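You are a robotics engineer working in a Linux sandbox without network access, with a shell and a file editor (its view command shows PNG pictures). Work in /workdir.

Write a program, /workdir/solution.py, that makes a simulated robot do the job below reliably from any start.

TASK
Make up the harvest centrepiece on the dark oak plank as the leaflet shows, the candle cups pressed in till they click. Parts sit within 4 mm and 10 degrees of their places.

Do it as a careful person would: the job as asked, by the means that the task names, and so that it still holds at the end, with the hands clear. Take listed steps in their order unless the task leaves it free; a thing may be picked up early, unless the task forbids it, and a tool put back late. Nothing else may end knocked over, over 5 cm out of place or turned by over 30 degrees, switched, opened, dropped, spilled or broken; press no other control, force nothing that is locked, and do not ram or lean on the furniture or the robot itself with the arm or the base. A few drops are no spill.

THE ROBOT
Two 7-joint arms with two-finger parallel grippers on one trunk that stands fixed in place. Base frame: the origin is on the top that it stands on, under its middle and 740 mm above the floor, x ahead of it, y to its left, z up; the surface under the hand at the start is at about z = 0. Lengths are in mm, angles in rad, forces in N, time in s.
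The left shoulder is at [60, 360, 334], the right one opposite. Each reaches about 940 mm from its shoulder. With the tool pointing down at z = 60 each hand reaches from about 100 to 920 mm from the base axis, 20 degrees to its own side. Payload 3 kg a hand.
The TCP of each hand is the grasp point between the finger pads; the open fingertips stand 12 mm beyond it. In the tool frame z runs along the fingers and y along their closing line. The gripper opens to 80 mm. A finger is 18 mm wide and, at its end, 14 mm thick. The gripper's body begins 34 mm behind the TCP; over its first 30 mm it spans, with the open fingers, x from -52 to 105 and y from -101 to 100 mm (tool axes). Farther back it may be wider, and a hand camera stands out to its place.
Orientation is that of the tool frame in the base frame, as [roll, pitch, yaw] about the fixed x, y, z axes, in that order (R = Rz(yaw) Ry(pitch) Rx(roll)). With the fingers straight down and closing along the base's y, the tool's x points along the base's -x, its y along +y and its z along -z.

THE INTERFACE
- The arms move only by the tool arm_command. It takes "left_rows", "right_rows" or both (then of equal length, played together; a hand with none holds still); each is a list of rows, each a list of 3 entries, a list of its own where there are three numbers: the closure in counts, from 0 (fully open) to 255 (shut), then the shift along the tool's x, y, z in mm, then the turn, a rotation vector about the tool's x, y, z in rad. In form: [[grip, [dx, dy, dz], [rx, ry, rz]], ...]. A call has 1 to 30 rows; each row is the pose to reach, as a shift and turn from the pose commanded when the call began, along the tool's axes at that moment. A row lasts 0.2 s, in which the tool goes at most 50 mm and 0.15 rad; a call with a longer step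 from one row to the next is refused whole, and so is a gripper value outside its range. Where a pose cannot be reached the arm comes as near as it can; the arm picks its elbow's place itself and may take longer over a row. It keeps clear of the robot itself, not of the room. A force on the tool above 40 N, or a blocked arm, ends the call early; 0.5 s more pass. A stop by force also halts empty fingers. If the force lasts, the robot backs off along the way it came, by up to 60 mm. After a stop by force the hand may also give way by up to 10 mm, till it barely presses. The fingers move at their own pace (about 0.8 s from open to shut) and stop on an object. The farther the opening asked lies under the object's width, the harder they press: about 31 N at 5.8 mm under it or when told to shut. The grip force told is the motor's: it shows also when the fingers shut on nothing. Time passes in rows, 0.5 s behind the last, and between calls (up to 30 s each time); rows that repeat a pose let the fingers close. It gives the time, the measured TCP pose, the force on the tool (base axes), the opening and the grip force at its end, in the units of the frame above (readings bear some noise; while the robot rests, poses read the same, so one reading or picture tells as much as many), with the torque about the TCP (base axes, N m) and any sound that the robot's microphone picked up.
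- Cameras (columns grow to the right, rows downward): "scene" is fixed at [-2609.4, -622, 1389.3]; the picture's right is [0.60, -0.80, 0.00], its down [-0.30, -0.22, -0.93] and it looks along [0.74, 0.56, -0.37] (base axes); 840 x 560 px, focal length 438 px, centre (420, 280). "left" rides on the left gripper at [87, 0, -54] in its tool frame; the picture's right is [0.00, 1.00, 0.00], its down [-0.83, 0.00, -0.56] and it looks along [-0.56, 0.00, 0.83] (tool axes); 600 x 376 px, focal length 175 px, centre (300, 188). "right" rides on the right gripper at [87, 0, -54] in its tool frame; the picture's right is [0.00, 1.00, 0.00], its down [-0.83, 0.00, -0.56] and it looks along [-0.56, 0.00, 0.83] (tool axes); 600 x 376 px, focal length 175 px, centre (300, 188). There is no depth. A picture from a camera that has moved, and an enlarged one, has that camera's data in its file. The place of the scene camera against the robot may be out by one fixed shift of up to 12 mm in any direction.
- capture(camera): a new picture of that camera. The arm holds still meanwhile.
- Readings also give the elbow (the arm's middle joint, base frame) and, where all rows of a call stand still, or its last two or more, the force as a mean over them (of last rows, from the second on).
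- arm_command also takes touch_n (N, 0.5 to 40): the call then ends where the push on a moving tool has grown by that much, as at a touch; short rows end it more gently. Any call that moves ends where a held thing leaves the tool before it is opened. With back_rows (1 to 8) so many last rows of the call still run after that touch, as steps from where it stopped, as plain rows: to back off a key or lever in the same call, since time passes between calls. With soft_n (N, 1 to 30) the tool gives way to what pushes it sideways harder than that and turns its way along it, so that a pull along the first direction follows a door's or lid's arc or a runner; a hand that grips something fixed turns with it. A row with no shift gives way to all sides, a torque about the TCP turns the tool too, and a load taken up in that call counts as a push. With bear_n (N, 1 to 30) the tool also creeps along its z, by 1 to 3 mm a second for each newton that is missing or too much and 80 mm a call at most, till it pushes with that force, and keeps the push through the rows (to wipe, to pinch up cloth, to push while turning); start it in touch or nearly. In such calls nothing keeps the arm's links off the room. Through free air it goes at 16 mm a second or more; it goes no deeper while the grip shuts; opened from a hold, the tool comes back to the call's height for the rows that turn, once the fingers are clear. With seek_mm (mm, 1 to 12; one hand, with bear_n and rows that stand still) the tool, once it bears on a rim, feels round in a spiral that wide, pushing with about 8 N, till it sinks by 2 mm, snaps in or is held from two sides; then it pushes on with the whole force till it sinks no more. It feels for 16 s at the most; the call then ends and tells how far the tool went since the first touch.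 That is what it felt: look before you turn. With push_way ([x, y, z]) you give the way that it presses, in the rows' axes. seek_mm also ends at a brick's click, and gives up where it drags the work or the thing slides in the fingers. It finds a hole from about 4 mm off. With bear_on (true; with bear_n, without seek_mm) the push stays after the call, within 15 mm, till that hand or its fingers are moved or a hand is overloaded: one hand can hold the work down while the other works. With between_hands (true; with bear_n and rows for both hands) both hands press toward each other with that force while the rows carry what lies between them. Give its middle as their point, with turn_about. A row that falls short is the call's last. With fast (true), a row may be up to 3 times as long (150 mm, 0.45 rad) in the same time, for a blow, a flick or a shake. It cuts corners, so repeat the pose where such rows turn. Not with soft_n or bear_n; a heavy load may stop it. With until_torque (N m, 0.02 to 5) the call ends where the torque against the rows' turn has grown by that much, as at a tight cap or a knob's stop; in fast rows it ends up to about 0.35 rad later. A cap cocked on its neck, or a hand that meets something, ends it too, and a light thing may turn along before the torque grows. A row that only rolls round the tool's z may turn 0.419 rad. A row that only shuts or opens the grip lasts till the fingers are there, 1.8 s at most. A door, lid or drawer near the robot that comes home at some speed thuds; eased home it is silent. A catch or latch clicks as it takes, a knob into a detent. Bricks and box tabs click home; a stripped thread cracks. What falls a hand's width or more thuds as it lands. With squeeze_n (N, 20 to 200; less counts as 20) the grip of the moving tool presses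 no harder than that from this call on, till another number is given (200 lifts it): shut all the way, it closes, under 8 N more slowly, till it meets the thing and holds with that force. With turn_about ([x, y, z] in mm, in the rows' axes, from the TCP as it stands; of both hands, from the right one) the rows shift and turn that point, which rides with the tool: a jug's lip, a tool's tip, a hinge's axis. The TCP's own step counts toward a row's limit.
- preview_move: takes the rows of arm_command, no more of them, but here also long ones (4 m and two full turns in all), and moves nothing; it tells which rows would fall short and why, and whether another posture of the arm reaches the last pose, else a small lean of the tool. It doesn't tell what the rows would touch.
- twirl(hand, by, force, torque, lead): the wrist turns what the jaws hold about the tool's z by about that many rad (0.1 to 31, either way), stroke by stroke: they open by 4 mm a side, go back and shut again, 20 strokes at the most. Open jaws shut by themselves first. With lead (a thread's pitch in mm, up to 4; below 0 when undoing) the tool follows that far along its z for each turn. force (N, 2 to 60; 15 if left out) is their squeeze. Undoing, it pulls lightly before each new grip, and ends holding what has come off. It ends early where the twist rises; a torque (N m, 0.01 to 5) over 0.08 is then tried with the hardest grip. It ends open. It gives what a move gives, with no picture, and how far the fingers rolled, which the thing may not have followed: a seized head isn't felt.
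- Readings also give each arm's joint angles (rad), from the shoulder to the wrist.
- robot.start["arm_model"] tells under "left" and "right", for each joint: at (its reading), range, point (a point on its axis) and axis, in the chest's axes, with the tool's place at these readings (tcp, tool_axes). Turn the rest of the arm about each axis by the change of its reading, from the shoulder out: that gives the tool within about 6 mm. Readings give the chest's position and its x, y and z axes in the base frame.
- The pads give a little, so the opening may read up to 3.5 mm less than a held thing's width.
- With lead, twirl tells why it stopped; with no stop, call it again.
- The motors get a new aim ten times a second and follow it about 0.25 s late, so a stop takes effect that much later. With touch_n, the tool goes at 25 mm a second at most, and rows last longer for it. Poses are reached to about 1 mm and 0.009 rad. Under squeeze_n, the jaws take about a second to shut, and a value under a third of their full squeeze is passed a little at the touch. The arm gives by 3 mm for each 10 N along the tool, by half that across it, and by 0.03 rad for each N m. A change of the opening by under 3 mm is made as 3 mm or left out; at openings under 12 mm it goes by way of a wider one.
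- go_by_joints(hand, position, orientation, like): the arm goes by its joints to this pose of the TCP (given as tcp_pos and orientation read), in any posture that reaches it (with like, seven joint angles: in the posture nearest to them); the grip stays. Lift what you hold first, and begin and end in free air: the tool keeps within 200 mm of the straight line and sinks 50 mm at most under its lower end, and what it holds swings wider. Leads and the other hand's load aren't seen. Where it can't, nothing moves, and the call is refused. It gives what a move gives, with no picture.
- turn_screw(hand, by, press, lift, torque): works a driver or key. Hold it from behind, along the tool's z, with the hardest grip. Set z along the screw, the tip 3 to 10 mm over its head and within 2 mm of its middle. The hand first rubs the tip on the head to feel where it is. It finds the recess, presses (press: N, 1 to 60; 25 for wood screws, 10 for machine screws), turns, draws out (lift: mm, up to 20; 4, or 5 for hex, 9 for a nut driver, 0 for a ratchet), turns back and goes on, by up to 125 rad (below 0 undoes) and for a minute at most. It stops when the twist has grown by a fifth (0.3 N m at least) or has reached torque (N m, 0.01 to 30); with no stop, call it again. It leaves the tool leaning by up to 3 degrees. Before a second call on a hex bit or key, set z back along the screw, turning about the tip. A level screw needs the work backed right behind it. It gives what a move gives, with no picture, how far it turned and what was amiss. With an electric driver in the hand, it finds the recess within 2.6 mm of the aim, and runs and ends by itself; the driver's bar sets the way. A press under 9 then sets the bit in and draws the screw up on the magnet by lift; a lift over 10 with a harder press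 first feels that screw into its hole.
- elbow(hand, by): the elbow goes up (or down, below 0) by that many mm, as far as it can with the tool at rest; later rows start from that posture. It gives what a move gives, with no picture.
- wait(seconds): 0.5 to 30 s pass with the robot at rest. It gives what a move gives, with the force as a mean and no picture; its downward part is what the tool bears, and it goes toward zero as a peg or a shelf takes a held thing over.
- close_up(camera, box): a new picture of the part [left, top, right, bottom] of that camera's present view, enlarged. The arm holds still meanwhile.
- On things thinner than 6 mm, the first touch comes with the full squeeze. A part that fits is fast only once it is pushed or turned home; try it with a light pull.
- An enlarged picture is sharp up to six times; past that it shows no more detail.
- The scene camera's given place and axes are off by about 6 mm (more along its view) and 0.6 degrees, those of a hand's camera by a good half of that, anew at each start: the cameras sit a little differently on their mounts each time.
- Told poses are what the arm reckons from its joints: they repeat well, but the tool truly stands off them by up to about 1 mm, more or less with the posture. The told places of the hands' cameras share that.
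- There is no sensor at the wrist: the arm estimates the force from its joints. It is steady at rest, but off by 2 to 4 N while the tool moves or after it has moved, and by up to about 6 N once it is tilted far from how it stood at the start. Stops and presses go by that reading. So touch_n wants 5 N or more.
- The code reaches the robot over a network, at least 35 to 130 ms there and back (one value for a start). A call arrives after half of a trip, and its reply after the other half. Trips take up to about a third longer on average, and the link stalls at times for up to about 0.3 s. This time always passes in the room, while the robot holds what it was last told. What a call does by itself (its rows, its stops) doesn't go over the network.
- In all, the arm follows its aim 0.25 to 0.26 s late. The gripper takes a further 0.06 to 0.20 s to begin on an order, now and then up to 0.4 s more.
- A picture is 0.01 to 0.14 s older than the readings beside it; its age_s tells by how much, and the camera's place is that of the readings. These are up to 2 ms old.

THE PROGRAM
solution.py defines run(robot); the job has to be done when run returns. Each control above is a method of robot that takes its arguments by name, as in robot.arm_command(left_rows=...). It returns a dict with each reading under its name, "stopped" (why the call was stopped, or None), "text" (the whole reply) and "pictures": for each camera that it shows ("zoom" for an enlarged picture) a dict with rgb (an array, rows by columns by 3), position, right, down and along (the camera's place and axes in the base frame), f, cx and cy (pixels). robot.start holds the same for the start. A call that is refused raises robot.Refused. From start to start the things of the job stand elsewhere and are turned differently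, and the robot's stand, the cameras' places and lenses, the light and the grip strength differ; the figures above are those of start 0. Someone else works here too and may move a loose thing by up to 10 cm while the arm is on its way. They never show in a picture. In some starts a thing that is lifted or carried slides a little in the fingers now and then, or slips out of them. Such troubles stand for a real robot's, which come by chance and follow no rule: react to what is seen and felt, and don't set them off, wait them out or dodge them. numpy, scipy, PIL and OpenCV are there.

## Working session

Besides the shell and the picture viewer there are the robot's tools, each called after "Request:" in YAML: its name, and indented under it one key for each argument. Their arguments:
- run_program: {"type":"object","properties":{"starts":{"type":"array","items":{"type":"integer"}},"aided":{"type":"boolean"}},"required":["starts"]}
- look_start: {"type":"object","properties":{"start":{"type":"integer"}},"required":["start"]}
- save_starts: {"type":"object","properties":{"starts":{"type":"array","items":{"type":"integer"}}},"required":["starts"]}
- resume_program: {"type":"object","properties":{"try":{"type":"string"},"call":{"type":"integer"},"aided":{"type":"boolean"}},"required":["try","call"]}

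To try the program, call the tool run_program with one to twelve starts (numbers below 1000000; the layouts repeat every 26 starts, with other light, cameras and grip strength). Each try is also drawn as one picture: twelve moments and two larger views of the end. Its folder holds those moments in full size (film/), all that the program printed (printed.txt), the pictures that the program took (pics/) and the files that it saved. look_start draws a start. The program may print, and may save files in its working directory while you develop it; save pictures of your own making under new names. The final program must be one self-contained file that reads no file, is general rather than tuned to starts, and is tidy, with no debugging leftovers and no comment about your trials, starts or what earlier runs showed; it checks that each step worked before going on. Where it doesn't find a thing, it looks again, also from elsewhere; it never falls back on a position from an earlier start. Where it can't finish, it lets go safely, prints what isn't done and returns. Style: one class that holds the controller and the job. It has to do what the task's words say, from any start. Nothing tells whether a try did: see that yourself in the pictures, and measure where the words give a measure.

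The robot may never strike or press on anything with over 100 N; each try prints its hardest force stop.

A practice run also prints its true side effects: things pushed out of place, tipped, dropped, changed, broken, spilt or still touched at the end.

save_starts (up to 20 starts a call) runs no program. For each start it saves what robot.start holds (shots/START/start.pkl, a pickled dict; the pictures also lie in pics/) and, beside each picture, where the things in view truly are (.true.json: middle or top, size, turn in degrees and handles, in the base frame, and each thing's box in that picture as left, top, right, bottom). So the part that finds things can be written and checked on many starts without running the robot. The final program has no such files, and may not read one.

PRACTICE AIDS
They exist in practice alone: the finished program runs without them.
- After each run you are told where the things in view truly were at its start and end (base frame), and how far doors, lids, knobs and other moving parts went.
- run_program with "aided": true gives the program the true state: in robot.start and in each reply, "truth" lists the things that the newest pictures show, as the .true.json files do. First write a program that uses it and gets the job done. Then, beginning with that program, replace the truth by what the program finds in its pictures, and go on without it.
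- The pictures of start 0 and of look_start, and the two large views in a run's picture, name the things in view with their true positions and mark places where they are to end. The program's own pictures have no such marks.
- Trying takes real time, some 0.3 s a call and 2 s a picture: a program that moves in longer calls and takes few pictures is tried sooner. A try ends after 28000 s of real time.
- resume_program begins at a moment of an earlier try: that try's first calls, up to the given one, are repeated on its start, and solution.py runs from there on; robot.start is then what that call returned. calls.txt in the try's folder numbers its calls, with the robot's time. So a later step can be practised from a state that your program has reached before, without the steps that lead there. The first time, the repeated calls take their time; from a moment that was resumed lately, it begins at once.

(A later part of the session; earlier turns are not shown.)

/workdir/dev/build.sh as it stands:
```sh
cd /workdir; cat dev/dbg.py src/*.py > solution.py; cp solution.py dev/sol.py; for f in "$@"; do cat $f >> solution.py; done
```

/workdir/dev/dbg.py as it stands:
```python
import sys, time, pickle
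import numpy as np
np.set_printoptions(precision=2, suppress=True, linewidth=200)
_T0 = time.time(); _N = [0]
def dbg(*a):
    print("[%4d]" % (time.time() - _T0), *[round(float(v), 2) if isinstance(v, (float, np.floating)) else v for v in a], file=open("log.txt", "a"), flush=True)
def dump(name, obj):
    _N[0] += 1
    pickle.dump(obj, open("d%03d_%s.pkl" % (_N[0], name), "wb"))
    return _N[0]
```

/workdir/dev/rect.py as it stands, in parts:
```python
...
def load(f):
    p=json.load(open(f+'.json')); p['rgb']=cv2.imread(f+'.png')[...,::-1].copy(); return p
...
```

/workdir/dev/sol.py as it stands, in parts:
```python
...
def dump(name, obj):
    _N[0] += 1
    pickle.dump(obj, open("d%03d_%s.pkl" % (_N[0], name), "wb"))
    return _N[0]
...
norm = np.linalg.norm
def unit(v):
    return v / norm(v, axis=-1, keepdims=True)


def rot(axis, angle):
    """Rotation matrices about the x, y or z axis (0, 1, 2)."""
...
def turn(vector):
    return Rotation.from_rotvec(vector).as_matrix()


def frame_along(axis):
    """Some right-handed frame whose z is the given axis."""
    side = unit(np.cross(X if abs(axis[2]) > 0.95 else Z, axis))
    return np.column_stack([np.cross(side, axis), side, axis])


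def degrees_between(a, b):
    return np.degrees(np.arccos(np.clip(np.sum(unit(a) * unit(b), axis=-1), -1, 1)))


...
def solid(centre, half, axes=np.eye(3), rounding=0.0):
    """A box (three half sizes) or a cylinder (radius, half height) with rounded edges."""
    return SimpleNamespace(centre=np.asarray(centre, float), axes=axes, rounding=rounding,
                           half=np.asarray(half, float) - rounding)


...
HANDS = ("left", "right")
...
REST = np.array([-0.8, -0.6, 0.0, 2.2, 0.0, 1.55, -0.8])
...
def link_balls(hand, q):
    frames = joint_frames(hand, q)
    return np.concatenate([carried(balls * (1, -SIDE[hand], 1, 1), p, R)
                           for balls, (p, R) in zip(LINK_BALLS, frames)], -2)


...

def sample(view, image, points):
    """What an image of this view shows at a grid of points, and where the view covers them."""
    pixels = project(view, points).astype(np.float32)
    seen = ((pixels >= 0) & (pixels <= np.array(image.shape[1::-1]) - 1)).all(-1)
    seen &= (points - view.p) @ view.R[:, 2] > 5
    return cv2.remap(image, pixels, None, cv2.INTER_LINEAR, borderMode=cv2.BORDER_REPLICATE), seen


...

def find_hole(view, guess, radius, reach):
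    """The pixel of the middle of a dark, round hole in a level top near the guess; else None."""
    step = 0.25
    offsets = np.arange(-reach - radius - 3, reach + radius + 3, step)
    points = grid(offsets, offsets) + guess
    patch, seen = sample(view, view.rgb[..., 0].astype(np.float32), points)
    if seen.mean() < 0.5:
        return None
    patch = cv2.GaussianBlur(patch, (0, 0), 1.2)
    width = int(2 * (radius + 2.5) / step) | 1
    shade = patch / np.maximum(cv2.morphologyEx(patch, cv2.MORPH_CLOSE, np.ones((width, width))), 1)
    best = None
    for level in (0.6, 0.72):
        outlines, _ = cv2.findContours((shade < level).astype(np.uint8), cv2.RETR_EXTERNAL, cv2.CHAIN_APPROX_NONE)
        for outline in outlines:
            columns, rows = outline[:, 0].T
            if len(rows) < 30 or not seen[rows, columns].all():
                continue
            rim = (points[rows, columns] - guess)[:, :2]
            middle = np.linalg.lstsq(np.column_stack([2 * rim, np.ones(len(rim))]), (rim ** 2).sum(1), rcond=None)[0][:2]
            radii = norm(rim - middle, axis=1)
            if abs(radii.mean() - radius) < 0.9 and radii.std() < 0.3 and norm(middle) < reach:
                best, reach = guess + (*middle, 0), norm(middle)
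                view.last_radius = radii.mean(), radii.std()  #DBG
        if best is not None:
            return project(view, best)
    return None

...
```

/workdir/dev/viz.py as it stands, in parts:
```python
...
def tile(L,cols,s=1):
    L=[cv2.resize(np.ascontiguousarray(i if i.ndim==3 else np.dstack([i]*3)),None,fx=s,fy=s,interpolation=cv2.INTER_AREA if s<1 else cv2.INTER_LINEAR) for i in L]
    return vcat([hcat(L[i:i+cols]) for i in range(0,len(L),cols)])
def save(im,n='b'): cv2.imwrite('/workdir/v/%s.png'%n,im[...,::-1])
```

View /workdir/v/b.png

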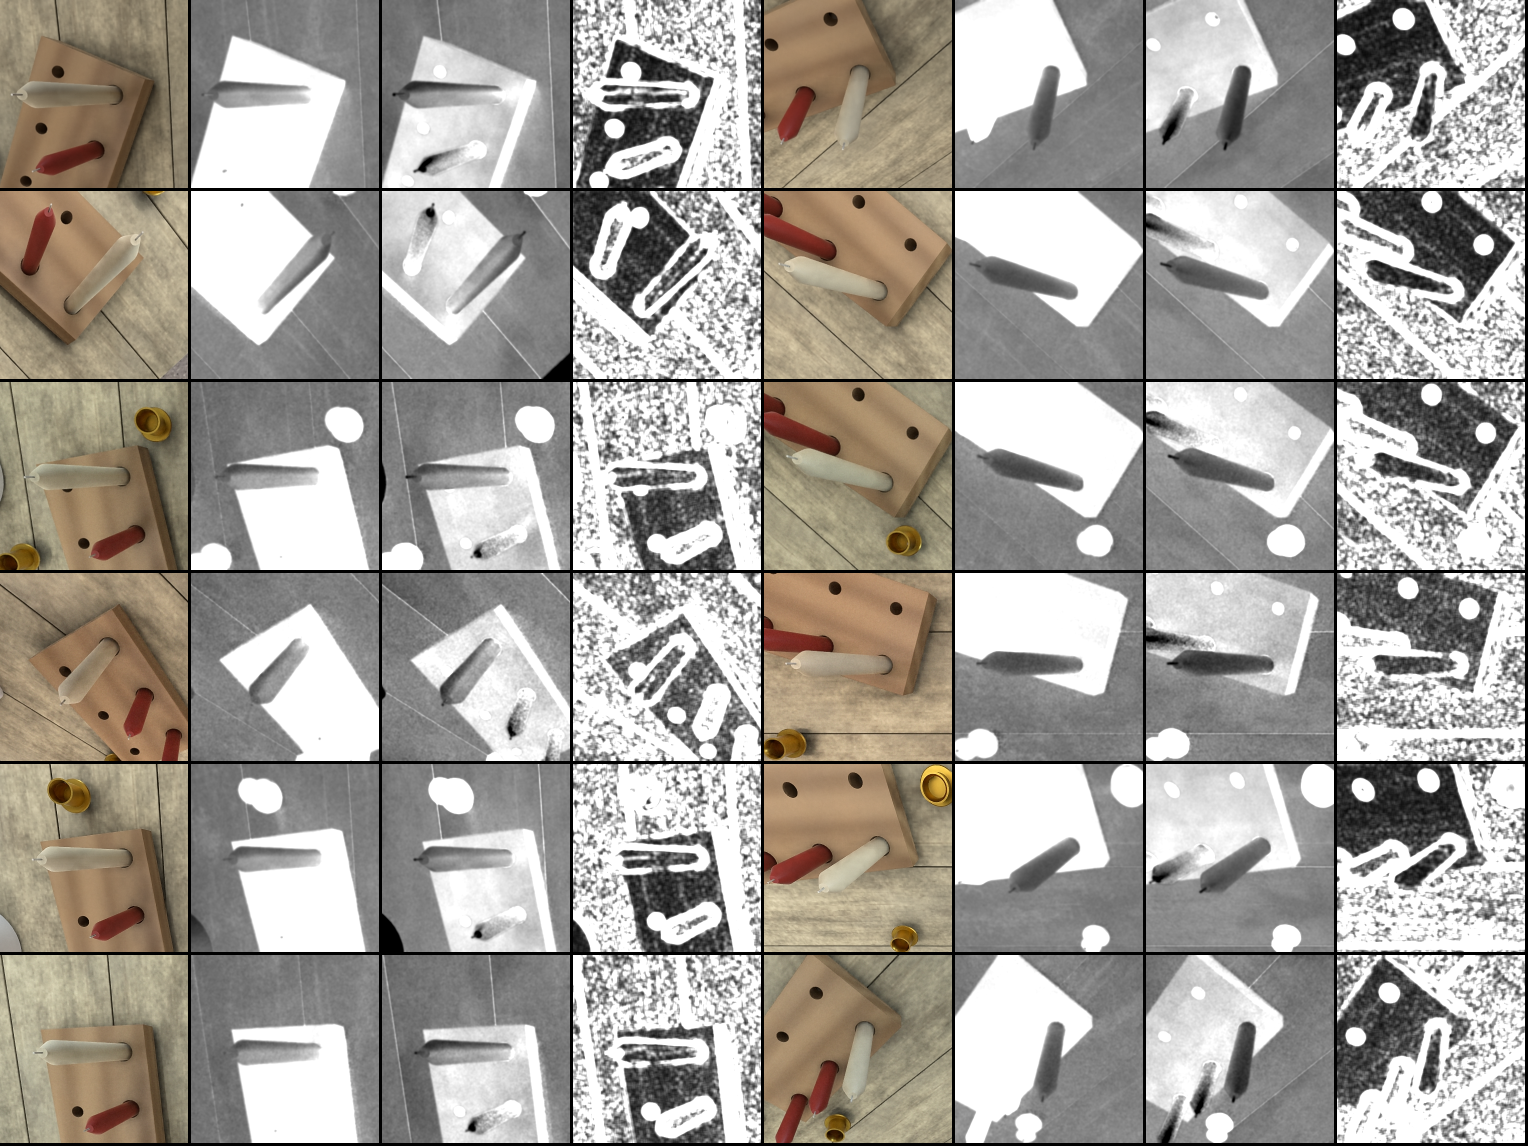

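```bash
cd /workdir/dev; cat > t_tall.py <<'E'
from sol import *; from viz import *
import glob
def feat(rgb,s=1.5):
    l=np.log(cv2.GaussianBlur(rgb.astype(np.float32),(0,0),s)+6); return np.stack([l[...,0]-l[...,1],l[...,1]-l[...,2],l[...,1]],-1)
def rough(g):
    gy,gx=np.gradient(g); out=[]
    for a in np.linspace(0,np.pi,36,endpoint=False):
        c,s=np.cos(a),np.sin(a); d=gx*c+gy*s
        k=np.zeros((25,25),np.float32); cv2.line(k,(round(12-12*c),round(12-12*s)),(round(12+12*c),round(12+12*s)),1); k/=k.sum()
        out.append(cv2.filter2D(np.abs(d-cv2.filter2D(d,-1,k)),-1,k))
    return cv2.GaussianBlur(np.min(out,0),(0,0),1.5)
L=[]
for f in sorted(glob.glob('data_*.pkl')):
    d=pickle.load(open(f,'rb'))
    for t,vs in d['V']:
        if 'tall' in t['name']:
            for v in vs[1:3]:
                g=feat(v.rgb,1.2)[...,2]; r=rough(g); print(np.median(r))
                L+=[x[:,112:488] for x in (v.rgb,np.clip(r/np.median(r)*150,0,255).astype(np.uint8))]
save(tile(L[:40],8,.5))
E
python3 t_tall.py | tr '\n' ' '
```

```text
0.004228889824760384 0.0040156293646135335 0.003727191972124986 0.0035267109563772393 0.0037831219318422878 0.0038390378240755673 0.0040250031529247285 0.0038261468873947717 0.004183641247726303 0.0041990133961556375 0.0041114200254321834 0.004015807831786301 0.0042445668133739576 0.004074964970356344 0.003389865960066324 0.0035067799938648123 0.003488060389281098 0.0034704572395048063 0.004095692599104613 0.004307887216835591 
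```

View /workdir/v/b.png

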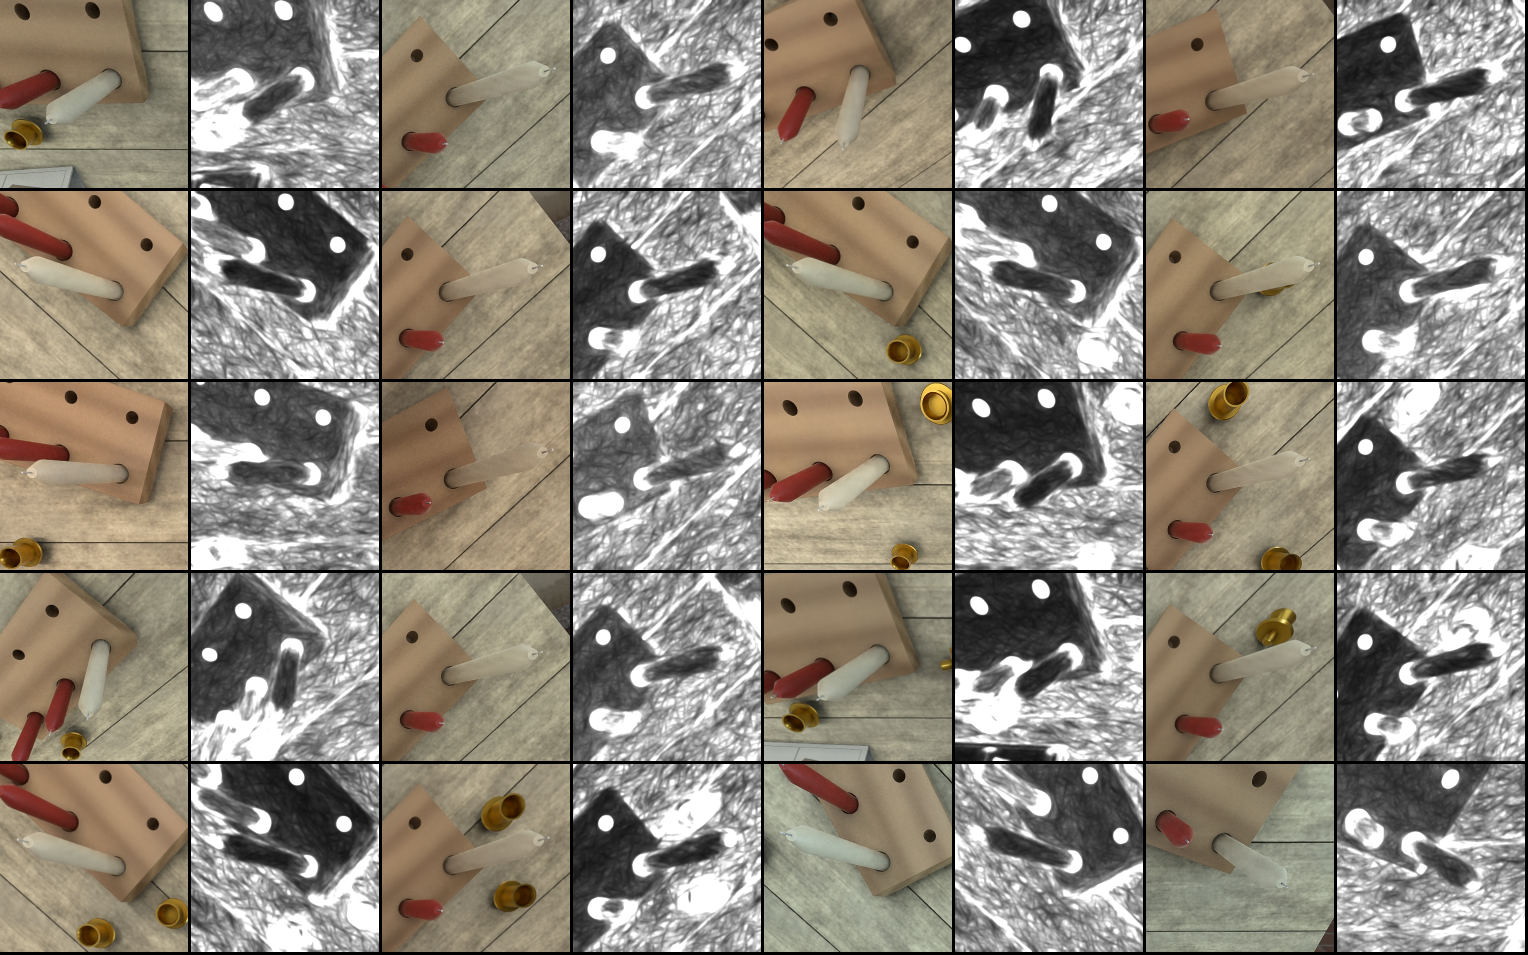

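```bash
cd /workdir/dev; cat > t_pick.py <<'E'
from sol import *; from viz import *
import glob,collections
def feat(rgb,s=1):
    l=np.log(cv2.GaussianBlur(rgb.astype(np.float32),(0,0),s)+6); return np.stack([l[...,0]-l[...,1],l[...,1]-l[...,2],l[...,1]],-1)
K=collections.defaultdict(list)
for f in sorted(glob.glob('data_*.pkl')):
    d=pickle.load(open(f,'rb'))
    for t,vs in d['V']:
        if 'gourd' in t['name'] or 'cup' in t['name'] or 'posy' in t['name']:
            for v in vs:
                T=np.median(feat(d['S'][len(d['S'])//2-1 if v.hand=='left' else -1].rgb).reshape(-1,3),0)
                F=feat(v.rgb)-T; g=sum(abs(x) for k in (0,1) for x in np.gradient(F[...,k]))
                sl=(slice(90,286),slice(200,400))
                K[t['name']].append(F[sl][g[sl]<(.012 if 'gourd' in t['name'] else .05)])
L=[]
for n,a in K.items():
    a=np.vstack(a); ims=[]
    for xs,x0,x1 in ((0,-.35,.65),(2,-2,.7)):
        H=np.histogram2d(-a[:,1],a[:,xs],(400,400),((-.7,.3),(x0,x1)))[0]
        im=np.dstack([(255-np.clip(np.log1p(H)*60,0,255)).astype(np.uint8)]*3)
        for y in np.arange(-.3,.7,.1): Yy=int((.7-y)*400); cv2.line(im,(0,Yy),(400,Yy),(255,200,200)); cv2.putText(im,'%.1f'%y,(0,Yy),0,.35,(255,0,0))
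        for x in (np.arange(-.3,.65,.1) if xs==0 else np.arange(-2,.7,.5)): Xx=int((x-x0)/(x1-x0)*400); cv2.line(im,(Xx,0),(Xx,400),(255,200,200)); cv2.putText(im,'%.1f'%x,(Xx,395),0,.35,(255,0,0))
        cv2.putText(im,n,(40,15),0,.5,(0,0,255)); L.append(im)
save(tile(L,4))
E
python3 t_pick.py
```

```text
(no output)
```

View /workdir/v/b.png

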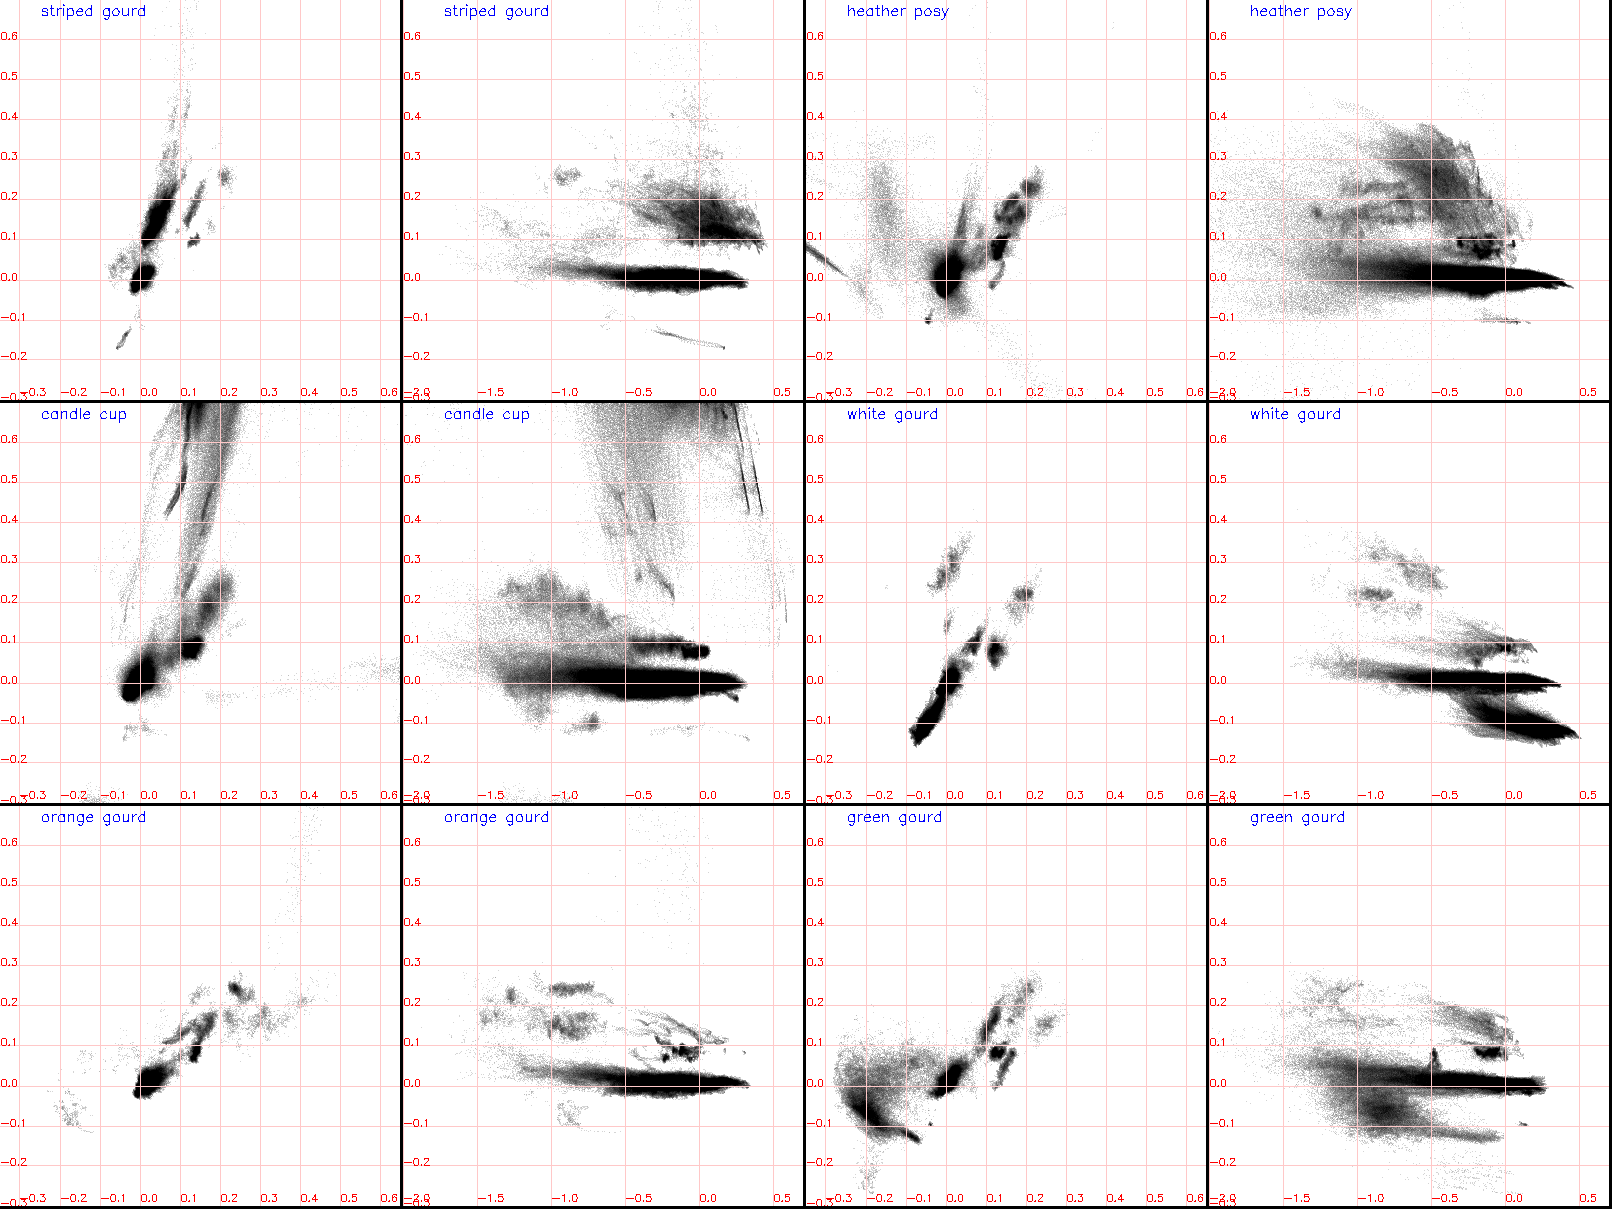

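```bash
cd /workdir; cat > src/20_things.py <<'E'
# ---------------------------------------------------------------- the kit

BOARDS = {"plank": (340, 120, 45), "gourd block": (224, 144, 34), "candle block": (216, 130, 34)}
HOLES = np.array([(x, 28, 45) for x in (-130, -65, 0, 65, 130)] + [(x, -30, 45) for x in (-125, -41.67, 41.67, 125)])
HOLE_RADII = (6.1, 6.8, 6.1, 6.8, 6.1, 3.2, 3.2, 3.2, 3.2)
CANDLE_SOCKETS = np.array([(x, 35, 8) for x in (-75, 0, 75)])
LEAFLET_LEAN = 0.47


def sort_of_part(name, pieces, middle, grips, width, mouth, seat):
    """A turned shape, measured up its axis from the tip that goes into the plank.

    pieces: (colour, [(height, radius), ...]), each convex, in their order from the tip
    middle: the height of the bulk; grips: the heights to hold it at; width: its width there
    mouth, seat: the tip's level above the bench where it enters and where it is home
    """
    spin = np.linspace(0, 2 * np.pi, 20, endpoint=False)
    hulls = [np.array([(r * np.cos(a), r * np.sin(a), s) for s, r in profile for a in spin]) for _, profile in pieces]
    ends = np.cumsum([0] + [len(hull) for hull in hulls])
    return SimpleNamespace(name=name, family=name.split()[-1], pieces=pieces, middle=middle, grips=grips, width=width,
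                           mouth=mouth, seat=seat, length=pieces[-1][1][-1][0], points=np.vstack(hulls),
                           spans=[slice(a, b) for a, b in zip(ends, ends[1:])])


def gourd(colour, radius, top, length, fullness):
    middle, half = (22 + top) / 2, (top - 22) / 2
    body = [(middle + half * k, radius * (0.3 + 0.7 * (1 - abs(k) ** fullness) ** (1 / fullness)))
            for k in np.sin(np.linspace(-np.pi / 2, np.pi / 2, 9))]
    pieces = [("pick", [(0, 1.2), (4.5, 2.75), (22, 2.75)]), (colour, body), ("stalk", [(top, 3.2), (length, 2.0)])]
    return sort_of_part(colour + " gourd", pieces, middle, (middle,), 2 * radius, 45, 23)


def candle(name, colour, length):
    pieces = [(colour, [(0, 8.5), (3, 10.5), (length - 16, 10.5), (length - 4, 4)])]
    return sort_of_part(name, pieces, length / 2, (length - 28, length - 42), 21, 71, 51)


CUP = sort_of_part("candle cup", [("brass", [(0, 4.7), (2, 5.8), (16, 5.8)]),
                                  ("brass", [(16, 19), (18, 21), (19.5, 21)]),
                                  ("brass", [(19.5, 14), (42, 14.4)])], 28, (33, 35, 37), 28, 45, 29)
POSY = sort_of_part("heather posy", [("tube", [(0, 3), (5, 6), (50, 6)]), ("tube", [(50, 7.5), (58, 7.5)]),
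                                     ("heather", [(58, 5), (85, 13), (110, 15), (122, 12)])], 62, (44, 52), 14, 45, 15)
TALL, SHORT = candle("tall candle", "cream", 150), candle("short candle", "red", 110)
GOURDS = [gourd("white", 23, 51, 60, 2.2), gourd("orange", 23.3, 47, 57, 2.2),
          gourd("green", 22, 62, 69, 2.2), gourd("striped", 23, 54, 62, 2.2)]

# The leaflet's steps: which sort of part goes to which of the plank's holes.
STEPS = [[(CUP, 0), (CUP, 2), (CUP, 4)], [(POSY, 1), (POSY, 3)], [(TALL, 2), (SHORT, 0), (SHORT, 4)],
         list(zip(GOURDS, (5, 6, 7, 8)))]


def middle_of(part):
    return part.tip + part.sort.middle * part.axis


def part_points(sort, tip, axis):
    return sort.points @ frame_along(axis).T + tip


def part_solids(part):
    solids = []
    for _, profile in part.sort.pieces:
        low, high, radius = profile[0][0], profile[-1][0], max(r for _, r in profile)
        half = (radius, (high - low) / 2)
        solids.append(solid(part.tip + part.axis * (low + high) / 2, half, frame_along(part.axis),
                            0.85 * min(half) * (len(profile) > 4)))
    return solids


def part_balls(part):
    heights, radii = np.array([ring for _, profile in part.sort.pieces for ring in profile]).T
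    along = np.arange(4, part.sort.length, 14)
    return np.column_stack([part.tip + np.outer(along, part.axis), np.interp(along, heights, radii) + 1])


def on_board(place, points):
    return np.asarray(points, float) @ rot(2, place[2]).T + (place[0], place[1], 0)


def board_solid(name, place):
    half = np.array(BOARDS[name]) / 2
    return solid((place[0], place[1], half[2]), half, rot(2, place[2]))


def leaflet_solids(place):
    axes = rot(2, place[2]) @ rot(1, LEAFLET_LEAN)
    return [solid(on_board(place, (0, 0, 0)) + axes @ (10, 0, 148), (12, 213, 150), axes),
            solid(on_board(place, (160, 0, 130)), (40, 213, 130), rot(2, place[2]))]


def corners(box):
    return box.centre + (np.array(list(itertools.product((-1, 1), repeat=3))) * box.half) @ box.axes.T


E
cat > src/25_camera.py <<'E'
# ---------------------------------------------------------------- pictures and colours

CAMERA_AT = np.array([87.0, 0, -54])
CAMERA_AXES = rot(1, -0.598) @ rot(2, np.pi / 2)
PICTURE = np.array([600.0, 376.0])
CLEAR_VIEW = (108, 0, 492, 240)

# Each colour as margins that must all be positive, in the logs of red/green (a), green/blue (b)
# and green (v), all taken against those of the bench top.
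COLOURS = {
    "bench": lambda a, b, v: (0.05 - abs(a), 0.055 - abs(b - 0.01)),
    "wood": lambda a, b, v: (a - 0.06, 0.3 - a, 0.32 - b, b + 0.1, a - b + 0.07),
    "pick": lambda a, b, v: (a - 0.04, 0.22 - a, b - 0.06, 0.3 - b, b - a + 0.015, 1.5 * a - b + 0.05, (v + 1) / 20),
    "stalk": lambda a, b, v: (b - 0.08, a + b - 0.2, 0.5 - b, a + 0.08, (-0.3 - v) / 10),
    "brass": lambda a, b, v: ((b - 0.3) / 4,
                              np.maximum(np.minimum(a - 0.03 - 0.13 * b, 0.18 + 0.13 * b - 0.1 * v - a), 0.004)),
    "orange": lambda a, b, v: ((b - 0.33) / 4, a - 0.18, np.maximum(a - 0.25 - 0.08 * b, 0.004)),
    "striped": lambda a, b, v: (b - 0.07, b - a - 0.04, np.maximum(0.06 + 0.12 * b - a, -0.002), a + 0.08),
    "white": lambda a, b, v: (-0.035 - b, b + 0.22, 0.01 - a, a + 0.12, (v + 0.5) / 10),
    "green": lambda a, b, v: (-0.065 - a, a + 0.33, 0.15 - b, (-0.2 - v) / 10),
    "red": lambda a, b, v: ((a - 0.38) / 4, (0.25 - abs(b)) / 3),
    "cream": lambda a, b, v: (0.06 - abs(a - 0.005), 0.075 - abs(b)),
    "tube": lambda a, b, v: ((-0.22 - a) / 3, b + 0.03),
    "heather": lambda a, b, v: (np.maximum(np.minimum(a - 0.1, -0.15 - b), np.minimum(-0.07 - a, 0.012)) / 2,),
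}


def camera_on(p, R):
    return SimpleNamespace(p=p + R @ CAMERA_AT, R=R @ CAMERA_AXES, f=174.7, centre=PICTURE / 2)


def remount(view, error):
    """Correct a picture's told camera pose by the error of that camera's mount."""
    p, R = view.told
    view.p, view.R = p + R @ error[:3], R @ turn(error[3:])
    return view


def project(view, points):
    local = (points - view.p) @ view.R
    return view.centre + view.f * local[..., :2] / np.maximum(local[..., 2:], 1.0)


def pixel_size(view, points):
    return (points - view.p) @ view.R[:, 2] / view.f


def sample(view, image, points):
    """What an image of this view shows at a grid of points, and where the view covers them."""
    pixels = project(view, points).astype(np.float32)
    seen = ((pixels >= 0) & (pixels <= np.array(image.shape[1::-1]) - 1)).all(-1)
    seen &= (points - view.p) @ view.R[:, 2] > 5
    return cv2.remap(image, pixels, None, cv2.INTER_LINEAR, borderMode=cv2.BORDER_REPLICATE), seen


def grid(xs, ys, z=0.0):
    x, y = np.meshgrid(xs, ys, indexing="ij")
    return np.stack([x, y, np.full(x.shape, float(z))], -1)


def hues(rgb):
    red, green, blue = cv2.split(np.log(cv2.GaussianBlur(rgb.astype(np.float32), (0, 0), 1) + 6))
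    return np.array([red - green, green - blue, green])


def smoothness(view):
    """Positive where the picture is plain in some direction, unlike the bench's grain."""
    down, across = np.gradient(cv2.GaussianBlur(view.hues[2], (0, 0), 0.7))
    rough = np.inf
    for angle in np.linspace(0, np.pi, 24, endpoint=False):
        c, s = float(np.cos(angle)), float(np.sin(angle))
        line = cv2.line(np.zeros((25, 25), np.float32), (round(12 - 12 * c), round(12 - 12 * s)),
                        (round(12 + 12 * c), round(12 + 12 * s)), 1)
        line /= line.sum()
        slope = c * across + s * down
        rough = np.minimum(rough, cv2.filter2D(np.abs(slope - cv2.filter2D(slope, -1, line)), -1, line))
    grain = np.median(rough[likeness(view, "bench") >= min(0, likeness(view, "bench").max())])
    return np.clip(5 * (0.75 - cv2.GaussianBlur(rough, (0, 0), 1.5) / grain), -1, 1)


def likeness(view, colour):
    """From -1 to 1, how much each pixel has that colour."""
    if colour not in view.likeness:
        view.likeness[colour] = np.clip(np.minimum.reduce(COLOURS[colour](*view.hues)) / 0.015, -1, 1)
    return view.likeness[colour]


def fill(image, pixels, value=1):
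    outline = cv2.convexHull(np.rint(np.clip(pixels, -4000, 4000) * 16).astype(np.int32))
    return cv2.fillConvexPoly(image, outline, value, cv2.LINE_8, 4)


def silhouette(view, boxes=(), balls=()):
    image = np.zeros(view.rgb.shape[:2], np.uint8)
    for box in boxes:
        ahead = pixel_size(view, corners(box)) > 0
        if ahead.sum() > 3:
            fill(image, project(view, corners(box)))
    ring = rot(2, np.linspace(0, 2 * np.pi, 16, endpoint=False)) @ X
    for *centre, radius in balls:
        if (centre - view.p) @ view.R[:, 2] > radius:
            fill(image, project(view, centre + radius * ring @ frame_along(unit(centre - view.p)).T))
    return image > 0


def evidence(view, colour):
    """What each pixel says for or against a thing of that colour; what may hide it says little."""
    like = likeness(view, colour)
    if colour == "cream":
        like = np.where(silhouette(view, view.boards), like, np.minimum(like, 0.6 * smoothness(view)))
        return np.where((like < 0) & (likeness(view, "wood") < 0), 0.5 * like, like)
    if colour == "white":
        like = np.where(silhouette(view, view.paper, view.robot), np.minimum(like, 0.1), like)
    return np.where((like < 0) & (likeness(view, "bench") < 0), 0.35 * like, like)


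E
cat > src/32_parts.py <<'E'
# ---------------------------------------------------------------- seeing the parts

def climb(score, start, spread, rounds):
    """Maximise a rough function by a cloud of samples that follows the best of them."""
    random = np.random.default_rng(0)
    mean, cover = np.array(start, float), np.diag(np.square(spread, dtype=float))
    weights = np.log(8.5 / np.arange(1, 9))
    weights /= weights.sum()
    for _ in range(rounds):
        steps = random.multivariate_normal(0 * mean, cover, 14)
        steps = np.vstack([steps, -steps])
        best = steps[np.argsort([-score(mean + step) for step in steps])[:8]]
        mean, cover = mean + weights @ best, 0.45 * cover + 0.55 * (weights * best.T) @ best
    return mean


def directions(count):
    k = np.arange(count)
    height = 1 - 2 * k / (count - 1)
    return np.column_stack([np.sqrt(1 - height ** 2) * np.cos(2.39996 * k),
                            np.sqrt(1 - height ** 2) * np.sin(2.39996 * k), height])


def matcher(sort, views, near, detail):
    """A function that tells how many mm² of the pictures speak for a part's pose, and how many it covers."""
    layers = []
    for view in views:
        scale = min(1.0, pixel_size(view, near) / detail)
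        maps = {colour: cv2.resize(evidence(view, colour), None, fx=scale, fy=scale, interpolation=cv2.INTER_AREA)
                for colour in dict(sort.pieces)}
        layers.append((view, scale, [maps[colour] for colour, _ in sort.pieces], (pixel_size(view, near) / scale) ** 2))
    weights = [{"pick": 3, "stalk": 1.5, "heather": 0.4}.get(colour, 1) for colour, _ in sort.pieces]

    def match(tip, axis):
        points = part_points(sort, tip, axis)
        total = covered = 0.0
        for view, scale, maps, area in layers:
            pixels = (project(view, points) + 0.5) * scale - 0.5
            left, top, wide, high = cv2.boundingRect(pixels.astype(np.float32))
            window = np.s_[max(top, 0):max(top + high + 1, 0), max(left, 0):max(left + wide + 1, 0)]
            label = np.zeros(maps[0][window].shape, np.uint8)
            if not label.size:
                continue
            pixels -= max(left, 0), max(top, 0)
            for k in range(len(maps))[::1 if axis @ (view.p - near) > 0 else -1]:
                fill(label, pixels[sort.spans[k]], k + 1)
            for k, image in enumerate(maps):
                inside = image[window][label == k + 1]
                total += weights[k] * area * inside.sum()
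                covered += weights[k] * area * inside.size
        return total / len(views), covered / len(views)

    return match


def refine(sort, match, middle, axis, spread, rounds, doubt):
    """The best pose near a guess; doubt(tip, axis) weighs against unlikely poses."""
    frame, lever = frame_along(axis), sort.length / 3

    def pose(x):
        along = unit(frame @ (x[3], x[4], lever))
        return middle + x[:3] - sort.middle * along, along

    tip, axis = pose(climb(lambda x: match(*pose(x))[0] - doubt(*pose(x)), np.zeros(5), [spread] * 5, rounds))
    total, covered = match(tip, axis)
    return SimpleNamespace(sort=sort, tip=tip, axis=axis, score=total - doubt(tip, axis), fit=total / max(covered, 1))


def find_pose(sort, views, near):
    """How a part lies, from pictures of it from several sides."""
    def doubt(tip, axis):
        lowest = part_points(sort, tip, axis)[:, 2].min()
        return 30 * max(-2 - lowest, 0) + 4 * np.clip(lowest - 3, 0, 8)

    rough = matcher(sort, views, near, 1.0)
    best = SimpleNamespace(sort=sort, tip=near - sort.middle * Z, axis=Z, score=-np.inf)
    for count, spread, tries in ((60, 6, 2), (350, 2, 3)):
        middle, axes = middle_of(best), directions(count)
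        scores = np.array([rough(middle - sort.middle * axis, axis)[0] for axis in axes])
        for _ in range(tries):
            axis = axes[scores.argmax()]
            scores[degrees_between(axes, axis) < 45] = -np.inf
            best = max(best, refine(sort, rough, middle, axis, spread, 9, doubt), key=lambda found: found.score)
    return refine(sort, matcher(sort, views, near, 0.4), middle_of(best), best.axis, 1.0, 12, doubt)


E
python3 - <<'E'
s=open('/workdir/src/30_vision.py').read()
i=s.index('def sample'); j=s.index('def find_hole')
open('/workdir/src/30_vision.py','w').write(s[:i]+s[j:].rstrip()+'\n\n\n')
E
cat > dev/off.py <<'E'
import os; os.environ['OMP_NUM_THREADS']='1'; os.environ['OPENBLAS_NUM_THREADS']='1'
from sol import *; from viz import *
import glob
cv2.setNumThreads(1)
SORTS={s.name:s for s in [CUP,POSY,TALL,SHORT]+GOURDS}
def load(f):
    d=pickle.load(open(f,'rb')); n=len(d['S'])//2
    tint={h:np.median(hues(d['S'][i].rgb),(1,2),keepdims=True) for h,i in (('left',n-1),('right',-1))}
    B={};paper=[]
    for t in d['T']:
        nm=t['name'].replace('oak ',''); ce=np.array(t['centre']); a=np.radians(t['yaw'])
        if nm in BOARDS: B[nm]=np.array([ce[0],ce[1],a])
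        elif 'leaflet' in nm: a+=np.pi/2; d['leaflet']=np.array([ce[0]-96*np.cos(a),ce[1]-96*np.sin(a),a]); paper=leaflet_solids(d['leaflet'])
    d['B']=B
    for v in d['S']+d['C']+[v for _,vs in d['V'] for v in vs]:
        v.hues=hues(v.rgb)-tint[v.hand]; v.likeness={}; v.boards=[board_solid(*x) for x in B.items()]; v.paper=paper
        v.robot=np.vstack([link_balls(h,REST)[:6] for h in HANDS])
    return d
def draw(v,p,crop=True):
    im=v.rgb.copy(); px=project(v,part_points(p.sort,p.tip,p.axis))
    for sp,c in zip(p.sort.spans,((255,0,0),(0,255,255),(0,0,255))): cv2.polylines(im,[cv2.convexHull(np.rint(px[sp]*16).astype(np.int32))],True,c,1,cv2.LINE_AA,4)
    if not crop: return im
    c=(px.min(0)+px.max(0))/2; r=int(min((px.max(0)-px.min(0)).max()*.6+10,400))
    return cv2.resize(cv2.getRectSubPix(im,(2*r,2*r),tuple(map(float,np.clip(c,0,(599,375))))),(200,200),interpolation=cv2.INTER_AREA)[::-1,::-1].copy()
def label(im,t): cv2.putText(im,t,(2,12),0,.42,(255,0,255),1); return im
E
cat > dev/t_fit.py <<'E'
from off import *
from multiprocessing import Pool
def one(f):
    d=load(f); out=[]; rng=np.random.default_rng(1)
    for t,vs in d['V']:
        if t['name'] not in SORTS or not any(k in t['name'] for k in sys.argv[1:]): continue
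        s=SORTS[t['name']]; t0=time.time(); c=np.array(t['centre'],float)
        p=find_pose(s,vs,c+rng.normal(size=3)*3)
        pts=part_points(s,p.tip,p.axis)
        tilt=degrees_between(p.axis,Z); e=p.tip+p.axis*t['size'][2]/2-c
        out.append((abs(tilt-t['tilt'])+2*norm(e),'%s %-8s tilt %3.0f/%3.0f err %s low %.1f fit %.2f %.1fs'%(f[5:7],t['name'][:8],tilt,t['tilt'],np.round(e,1),pts[:,2].min(),p.fit,time.time()-t0),[label(draw(v,p),f[5:7]) for v in (vs*3)[:3]],p,f,d['V'].index((t,vs))))
    return out
R=sum(Pool(2).map(one,sorted(glob.glob('data_*.pkl'))),[]); R.sort(key=lambda r:-r[0])
for r in R[:18]: print(r[1])
print(len(R),np.percentile([r[0] for r in R],[25,50,75]),'fit',np.percentile([r[3].fit for r in R],[0,10,50]))
save(tile(sum([r[2] for r in R[:15]],[]),9,.9)); pickle.dump([r[3:] for r in R],open('fits.pkl','wb'))
E
sh dev/build.sh; cd dev; time python3 t_fit.py gourd
```

```text
46 striped  tilt   6/  0 err [-0.  -1.4 -0. ] low 0.0 fit 0.87 0.7s
44 striped  tilt   5/  0 err [-1.1  1.1 -0.8] low -0.8 fit 0.89 0.7s
29 green go tilt  92/ 95 err [1.7 0.3 1. ] low 1.7 fit 0.79 0.7s
24 striped  tilt   4/  0 err [-0.7 -0.5 -0.5] low -0.5 fit 0.87 0.7s
39 striped  tilt   4/  0 err [ 0.9 -0.3 -0.6] low -0.6 fit 0.86 0.7s
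36 striped  tilt   4/  0 err [ 0.3 -0.5 -0.8] low -0.8 fit 0.84 0.7s
48 striped  tilt   4/  0 err [-0.6  0.3 -0.7] low -0.7 fit 0.88 0.7s
44 white go tilt   1/  0 err [-0.5  1.3 -1.5] low -1.6 fit 0.86 0.7s
44 green go tilt  84/ 84 err [-1.3  1.7 -0.8] low 0.1 fit 0.72 0.7s
12 striped  tilt   2/  0 err [-0.6 -0.5 -0.6] low -0.7 fit 0.86 0.7s
39 green go tilt 146/145 err [ 0.8  1.2 -0.3] low -1.1 fit 0.82 0.7s
46 orange g tilt  56/ 56 err [ 1.1 -0.6  1.7] low 0.8 fit 0.86 0.5s
39 white go tilt   1/  0 err [ 0.3  0.2 -1.6] low -1.7 fit 0.89 0.7s
12 white go tilt   1/  0 err [-0.5 -0.4 -1.4] low -1.5 fit 0.88 0.7s
46 green go tilt  93/ 94 err [-0.3 -1.7 -0. ] low 1.6 fit 0.71 0.7s
48 white go tilt   6/  6 err [-0.5  0.6 -1.8] low 10.3 fit 0.85 0.7s
24 white go tilt   1/  0 err [-0.2  0.  -1.1] low -1.1 fit 0.86 0.6s
33 orange g tilt   2/  0 err [ 0.4  0.4 -0.3] low -0.8 fit 0.90 0.5s
40 [2.16 3.37 4.43] fit [0.64 0.74 0.86]
real	0m17.136s
user	0m27.583s
sys	0m0.619s
```

View /workdir/v/b.png

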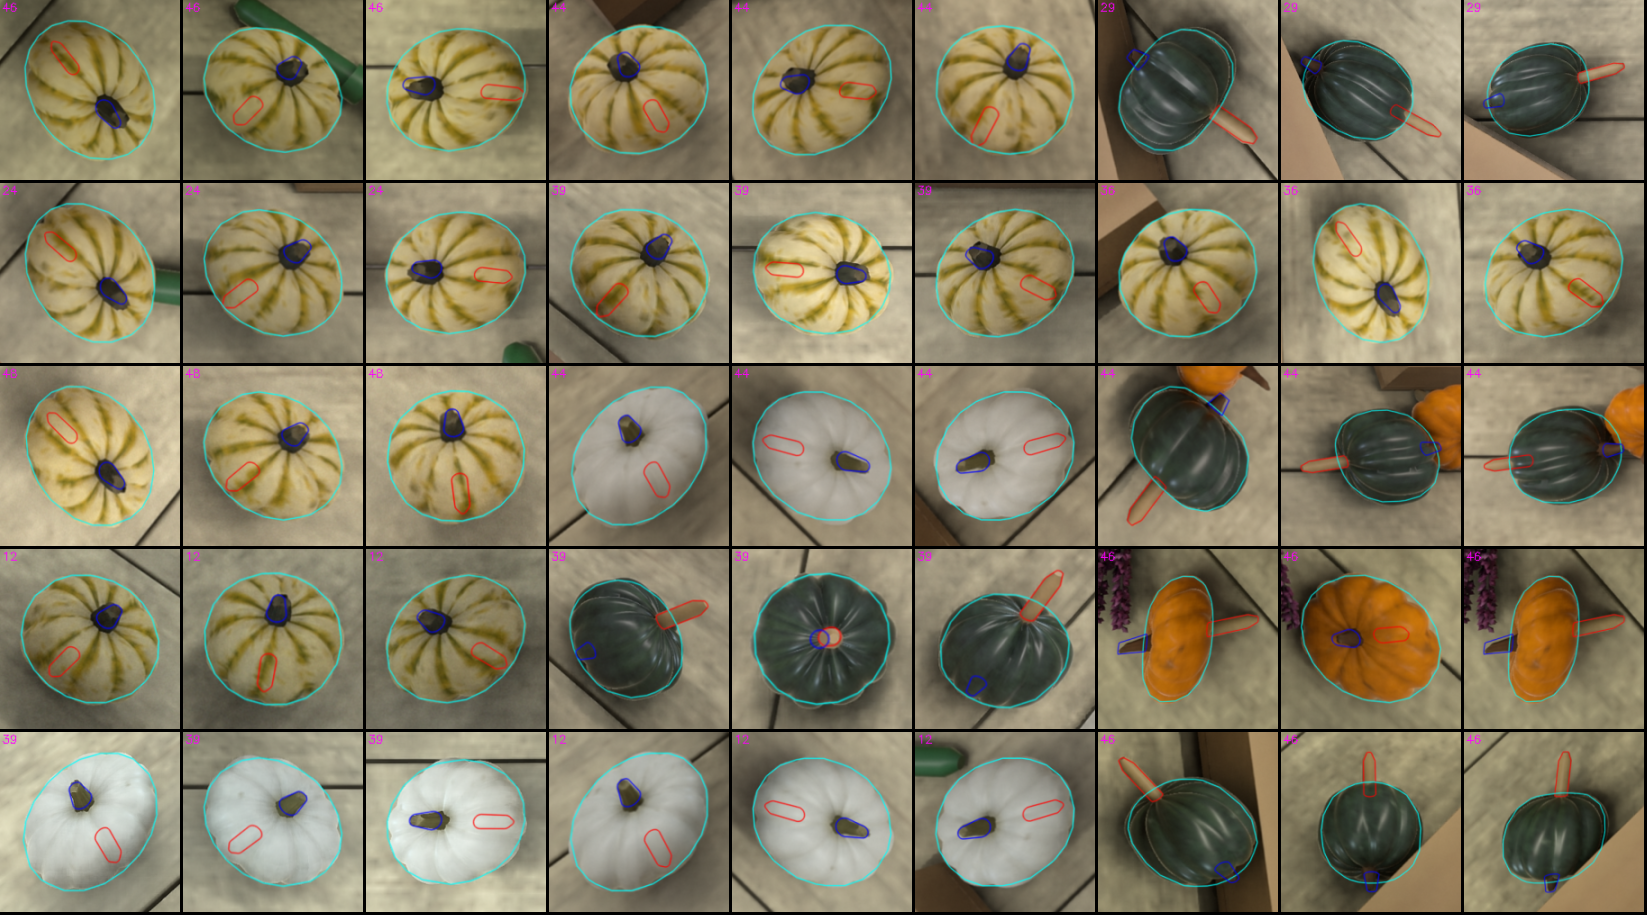

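```bash
cd /workdir; python3 - <<'E'
import re
s=open('src/25_camera.py').read()
s=s.replace('"stalk": lambda a, b, v: (b - 0.08, a + b - 0.2, 0.5 - b, a + 0.08, (-0.3 - v) / 10),','"stalk": lambda a, b, v: (np.maximum(a + b - 0.2, (-1 - v) / 10), 0.5 - b, a + 0.08, (-0.3 - v) / 10),')
open('src/25_camera.py','w').write(s)
s=open('src/20_things.py').read()
s=s.replace('gourd("white", 23, 51, 60, 2.2)','gourd("white", 23, 49.5, 60, 2.2)')
open('src/20_things.py','w').write(s)
E
sh dev/build.sh; cd dev; python3 t_fit.py gourd | sed -n '1,6p;$p';  python3 t_fit.py cup | sed -n '1,6p;$p'; cp ../v/b.png ../v/c.png; python3 t_fit.py "t candle" "l candle" | sed -n '1,10p;$p';cp ../v/b.png ../v/d.png; python3 t_fit.py posy| sed -n '1,8p;$p'; python3 -c "
import cv2,numpy as np
cv2.imwrite('../v/b.png',np.vstack([cv2.imread('../v/%s.png'%n)[:366] for n in 'cdb']))"
```

```text
44 striped  tilt   3/  0 err [-0.9  1.  -1. ] low -1.0 fit 0.91 0.6s
46 striped  tilt   4/  0 err [ 0.2 -1.3 -0.2] low -0.2 fit 0.90 0.6s
29 green go tilt  93/ 95 err [1.7 0.4 0.9] low 1.5 fit 0.79 0.7s
44 green go tilt  84/ 84 err [-1.3  1.7 -1. ] low -0.1 fit 0.72 0.7s
48 striped  tilt   3/  0 err [-0.4  0.1 -0.8] low -0.9 fit 0.91 0.7s
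46 green go tilt  93/ 94 err [-0.4 -1.8  0. ] low 1.6 fit 0.71 0.7s
40 [2.13 2.65 3.83] fit [0.65 0.75 0.87]
46 candle c tilt  67/106 err [ 0.8  6.2 -1.5] low -2.0 fit 0.72 0.6s
39 candle c tilt   3/  0 err [-0.9  0.6  1.3] low 1.1 fit 0.82 0.6s
33 candle c tilt   2/  0 err [0.4 0.5 1.6] low 1.4 fit 0.86 0.5s
44 candle c tilt   1/  0 err [-0.5  0.5  2.2] low 2.2 fit 0.85 0.6s
49 candle c tilt   2/  0 err [0.7 0.4 1.6] low 1.4 fit 0.87 0.6s
39 candle c tilt   1/  0 err [-0.1  0.6  2. ] low 1.9 fit 0.86 0.7s
30 [3.22 3.57 4.52] fit [0.37 0.77 0.85]
24 tall can tilt 179/  0 err [-0.1 -0.3 11.2] low 23.2 fit 0.38 2.5s
12 tall can tilt 180/  0 err [ -0.2  -0.  -10.6] low 1.4 fit 0.53 2.4s
29 tall can tilt 180/  0 err [0.7 0.8 9.5] low 21.4 fit 0.43 2.4s
39 tall can tilt 180/  0 err [-0.5  1.  -9.1] low 2.8 fit 0.60 2.4s
49 tall can tilt 180/  0 err [-0.3  0.6 -9.1] low 2.8 fit 0.57 2.5s
46 short ca tilt 180/  0 err [-1.  -0.7 -8.5] low 3.4 fit 0.79 0.4s
39 short ca tilt 180/  0 err [-0.7  0.8 -8.4] low 3.6 fit 0.82 0.4s
49 short ca tilt 179/  0 err [ 0.5  0.2 -8.7] low 3.3 fit 0.80 0.4s
24 short ca tilt 180/  0 err [-0.3  0.3 -8.4] low 3.6 fit 0.80 0.4s
36 short ca tilt 180/  0 err [-0.5  0.3 -7.9] low 4.1 fit 0.79 0.4s
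20 [194.6  195.72 197.02] fit [0.38 0.5  0.69]
24 heather  tilt  86/ 82 err [-0.9 -1.4 -1.6] low 1.2 fit 0.61 0.7s
36 heather  tilt  83/ 82 err [-0.  -1.2 -1.7] low -0.4 fit 0.65 0.7s
44 heather  tilt  82/ 82 err [-1.2  2.2 -0.8] low -0.7 fit 0.63 0.7s
49 heather  tilt  57/ 57 err [ 1.4 -1.6  1.3] low 1.1 fit 0.60 0.7s
29 heather  tilt  85/ 82 err [ 0.2 -0.3 -1.2] low 1.4 fit 0.70 0.8s
44 heather  tilt  82/ 82 err [-2.1  0.6 -0.8] low -0.6 fit 0.67 0.7s
39 heather  tilt  82/ 82 err [ 0.9 -0.8 -1.5] low -1.0 fit 0.68 0.6s
48 heather  tilt  83/ 82 err [ 0.3 -0.8 -0.8] low 0.5 fit 0.68 0.6s
20 [2.35 3.28 4.92] fit [0.56 0.61 0.65]
```

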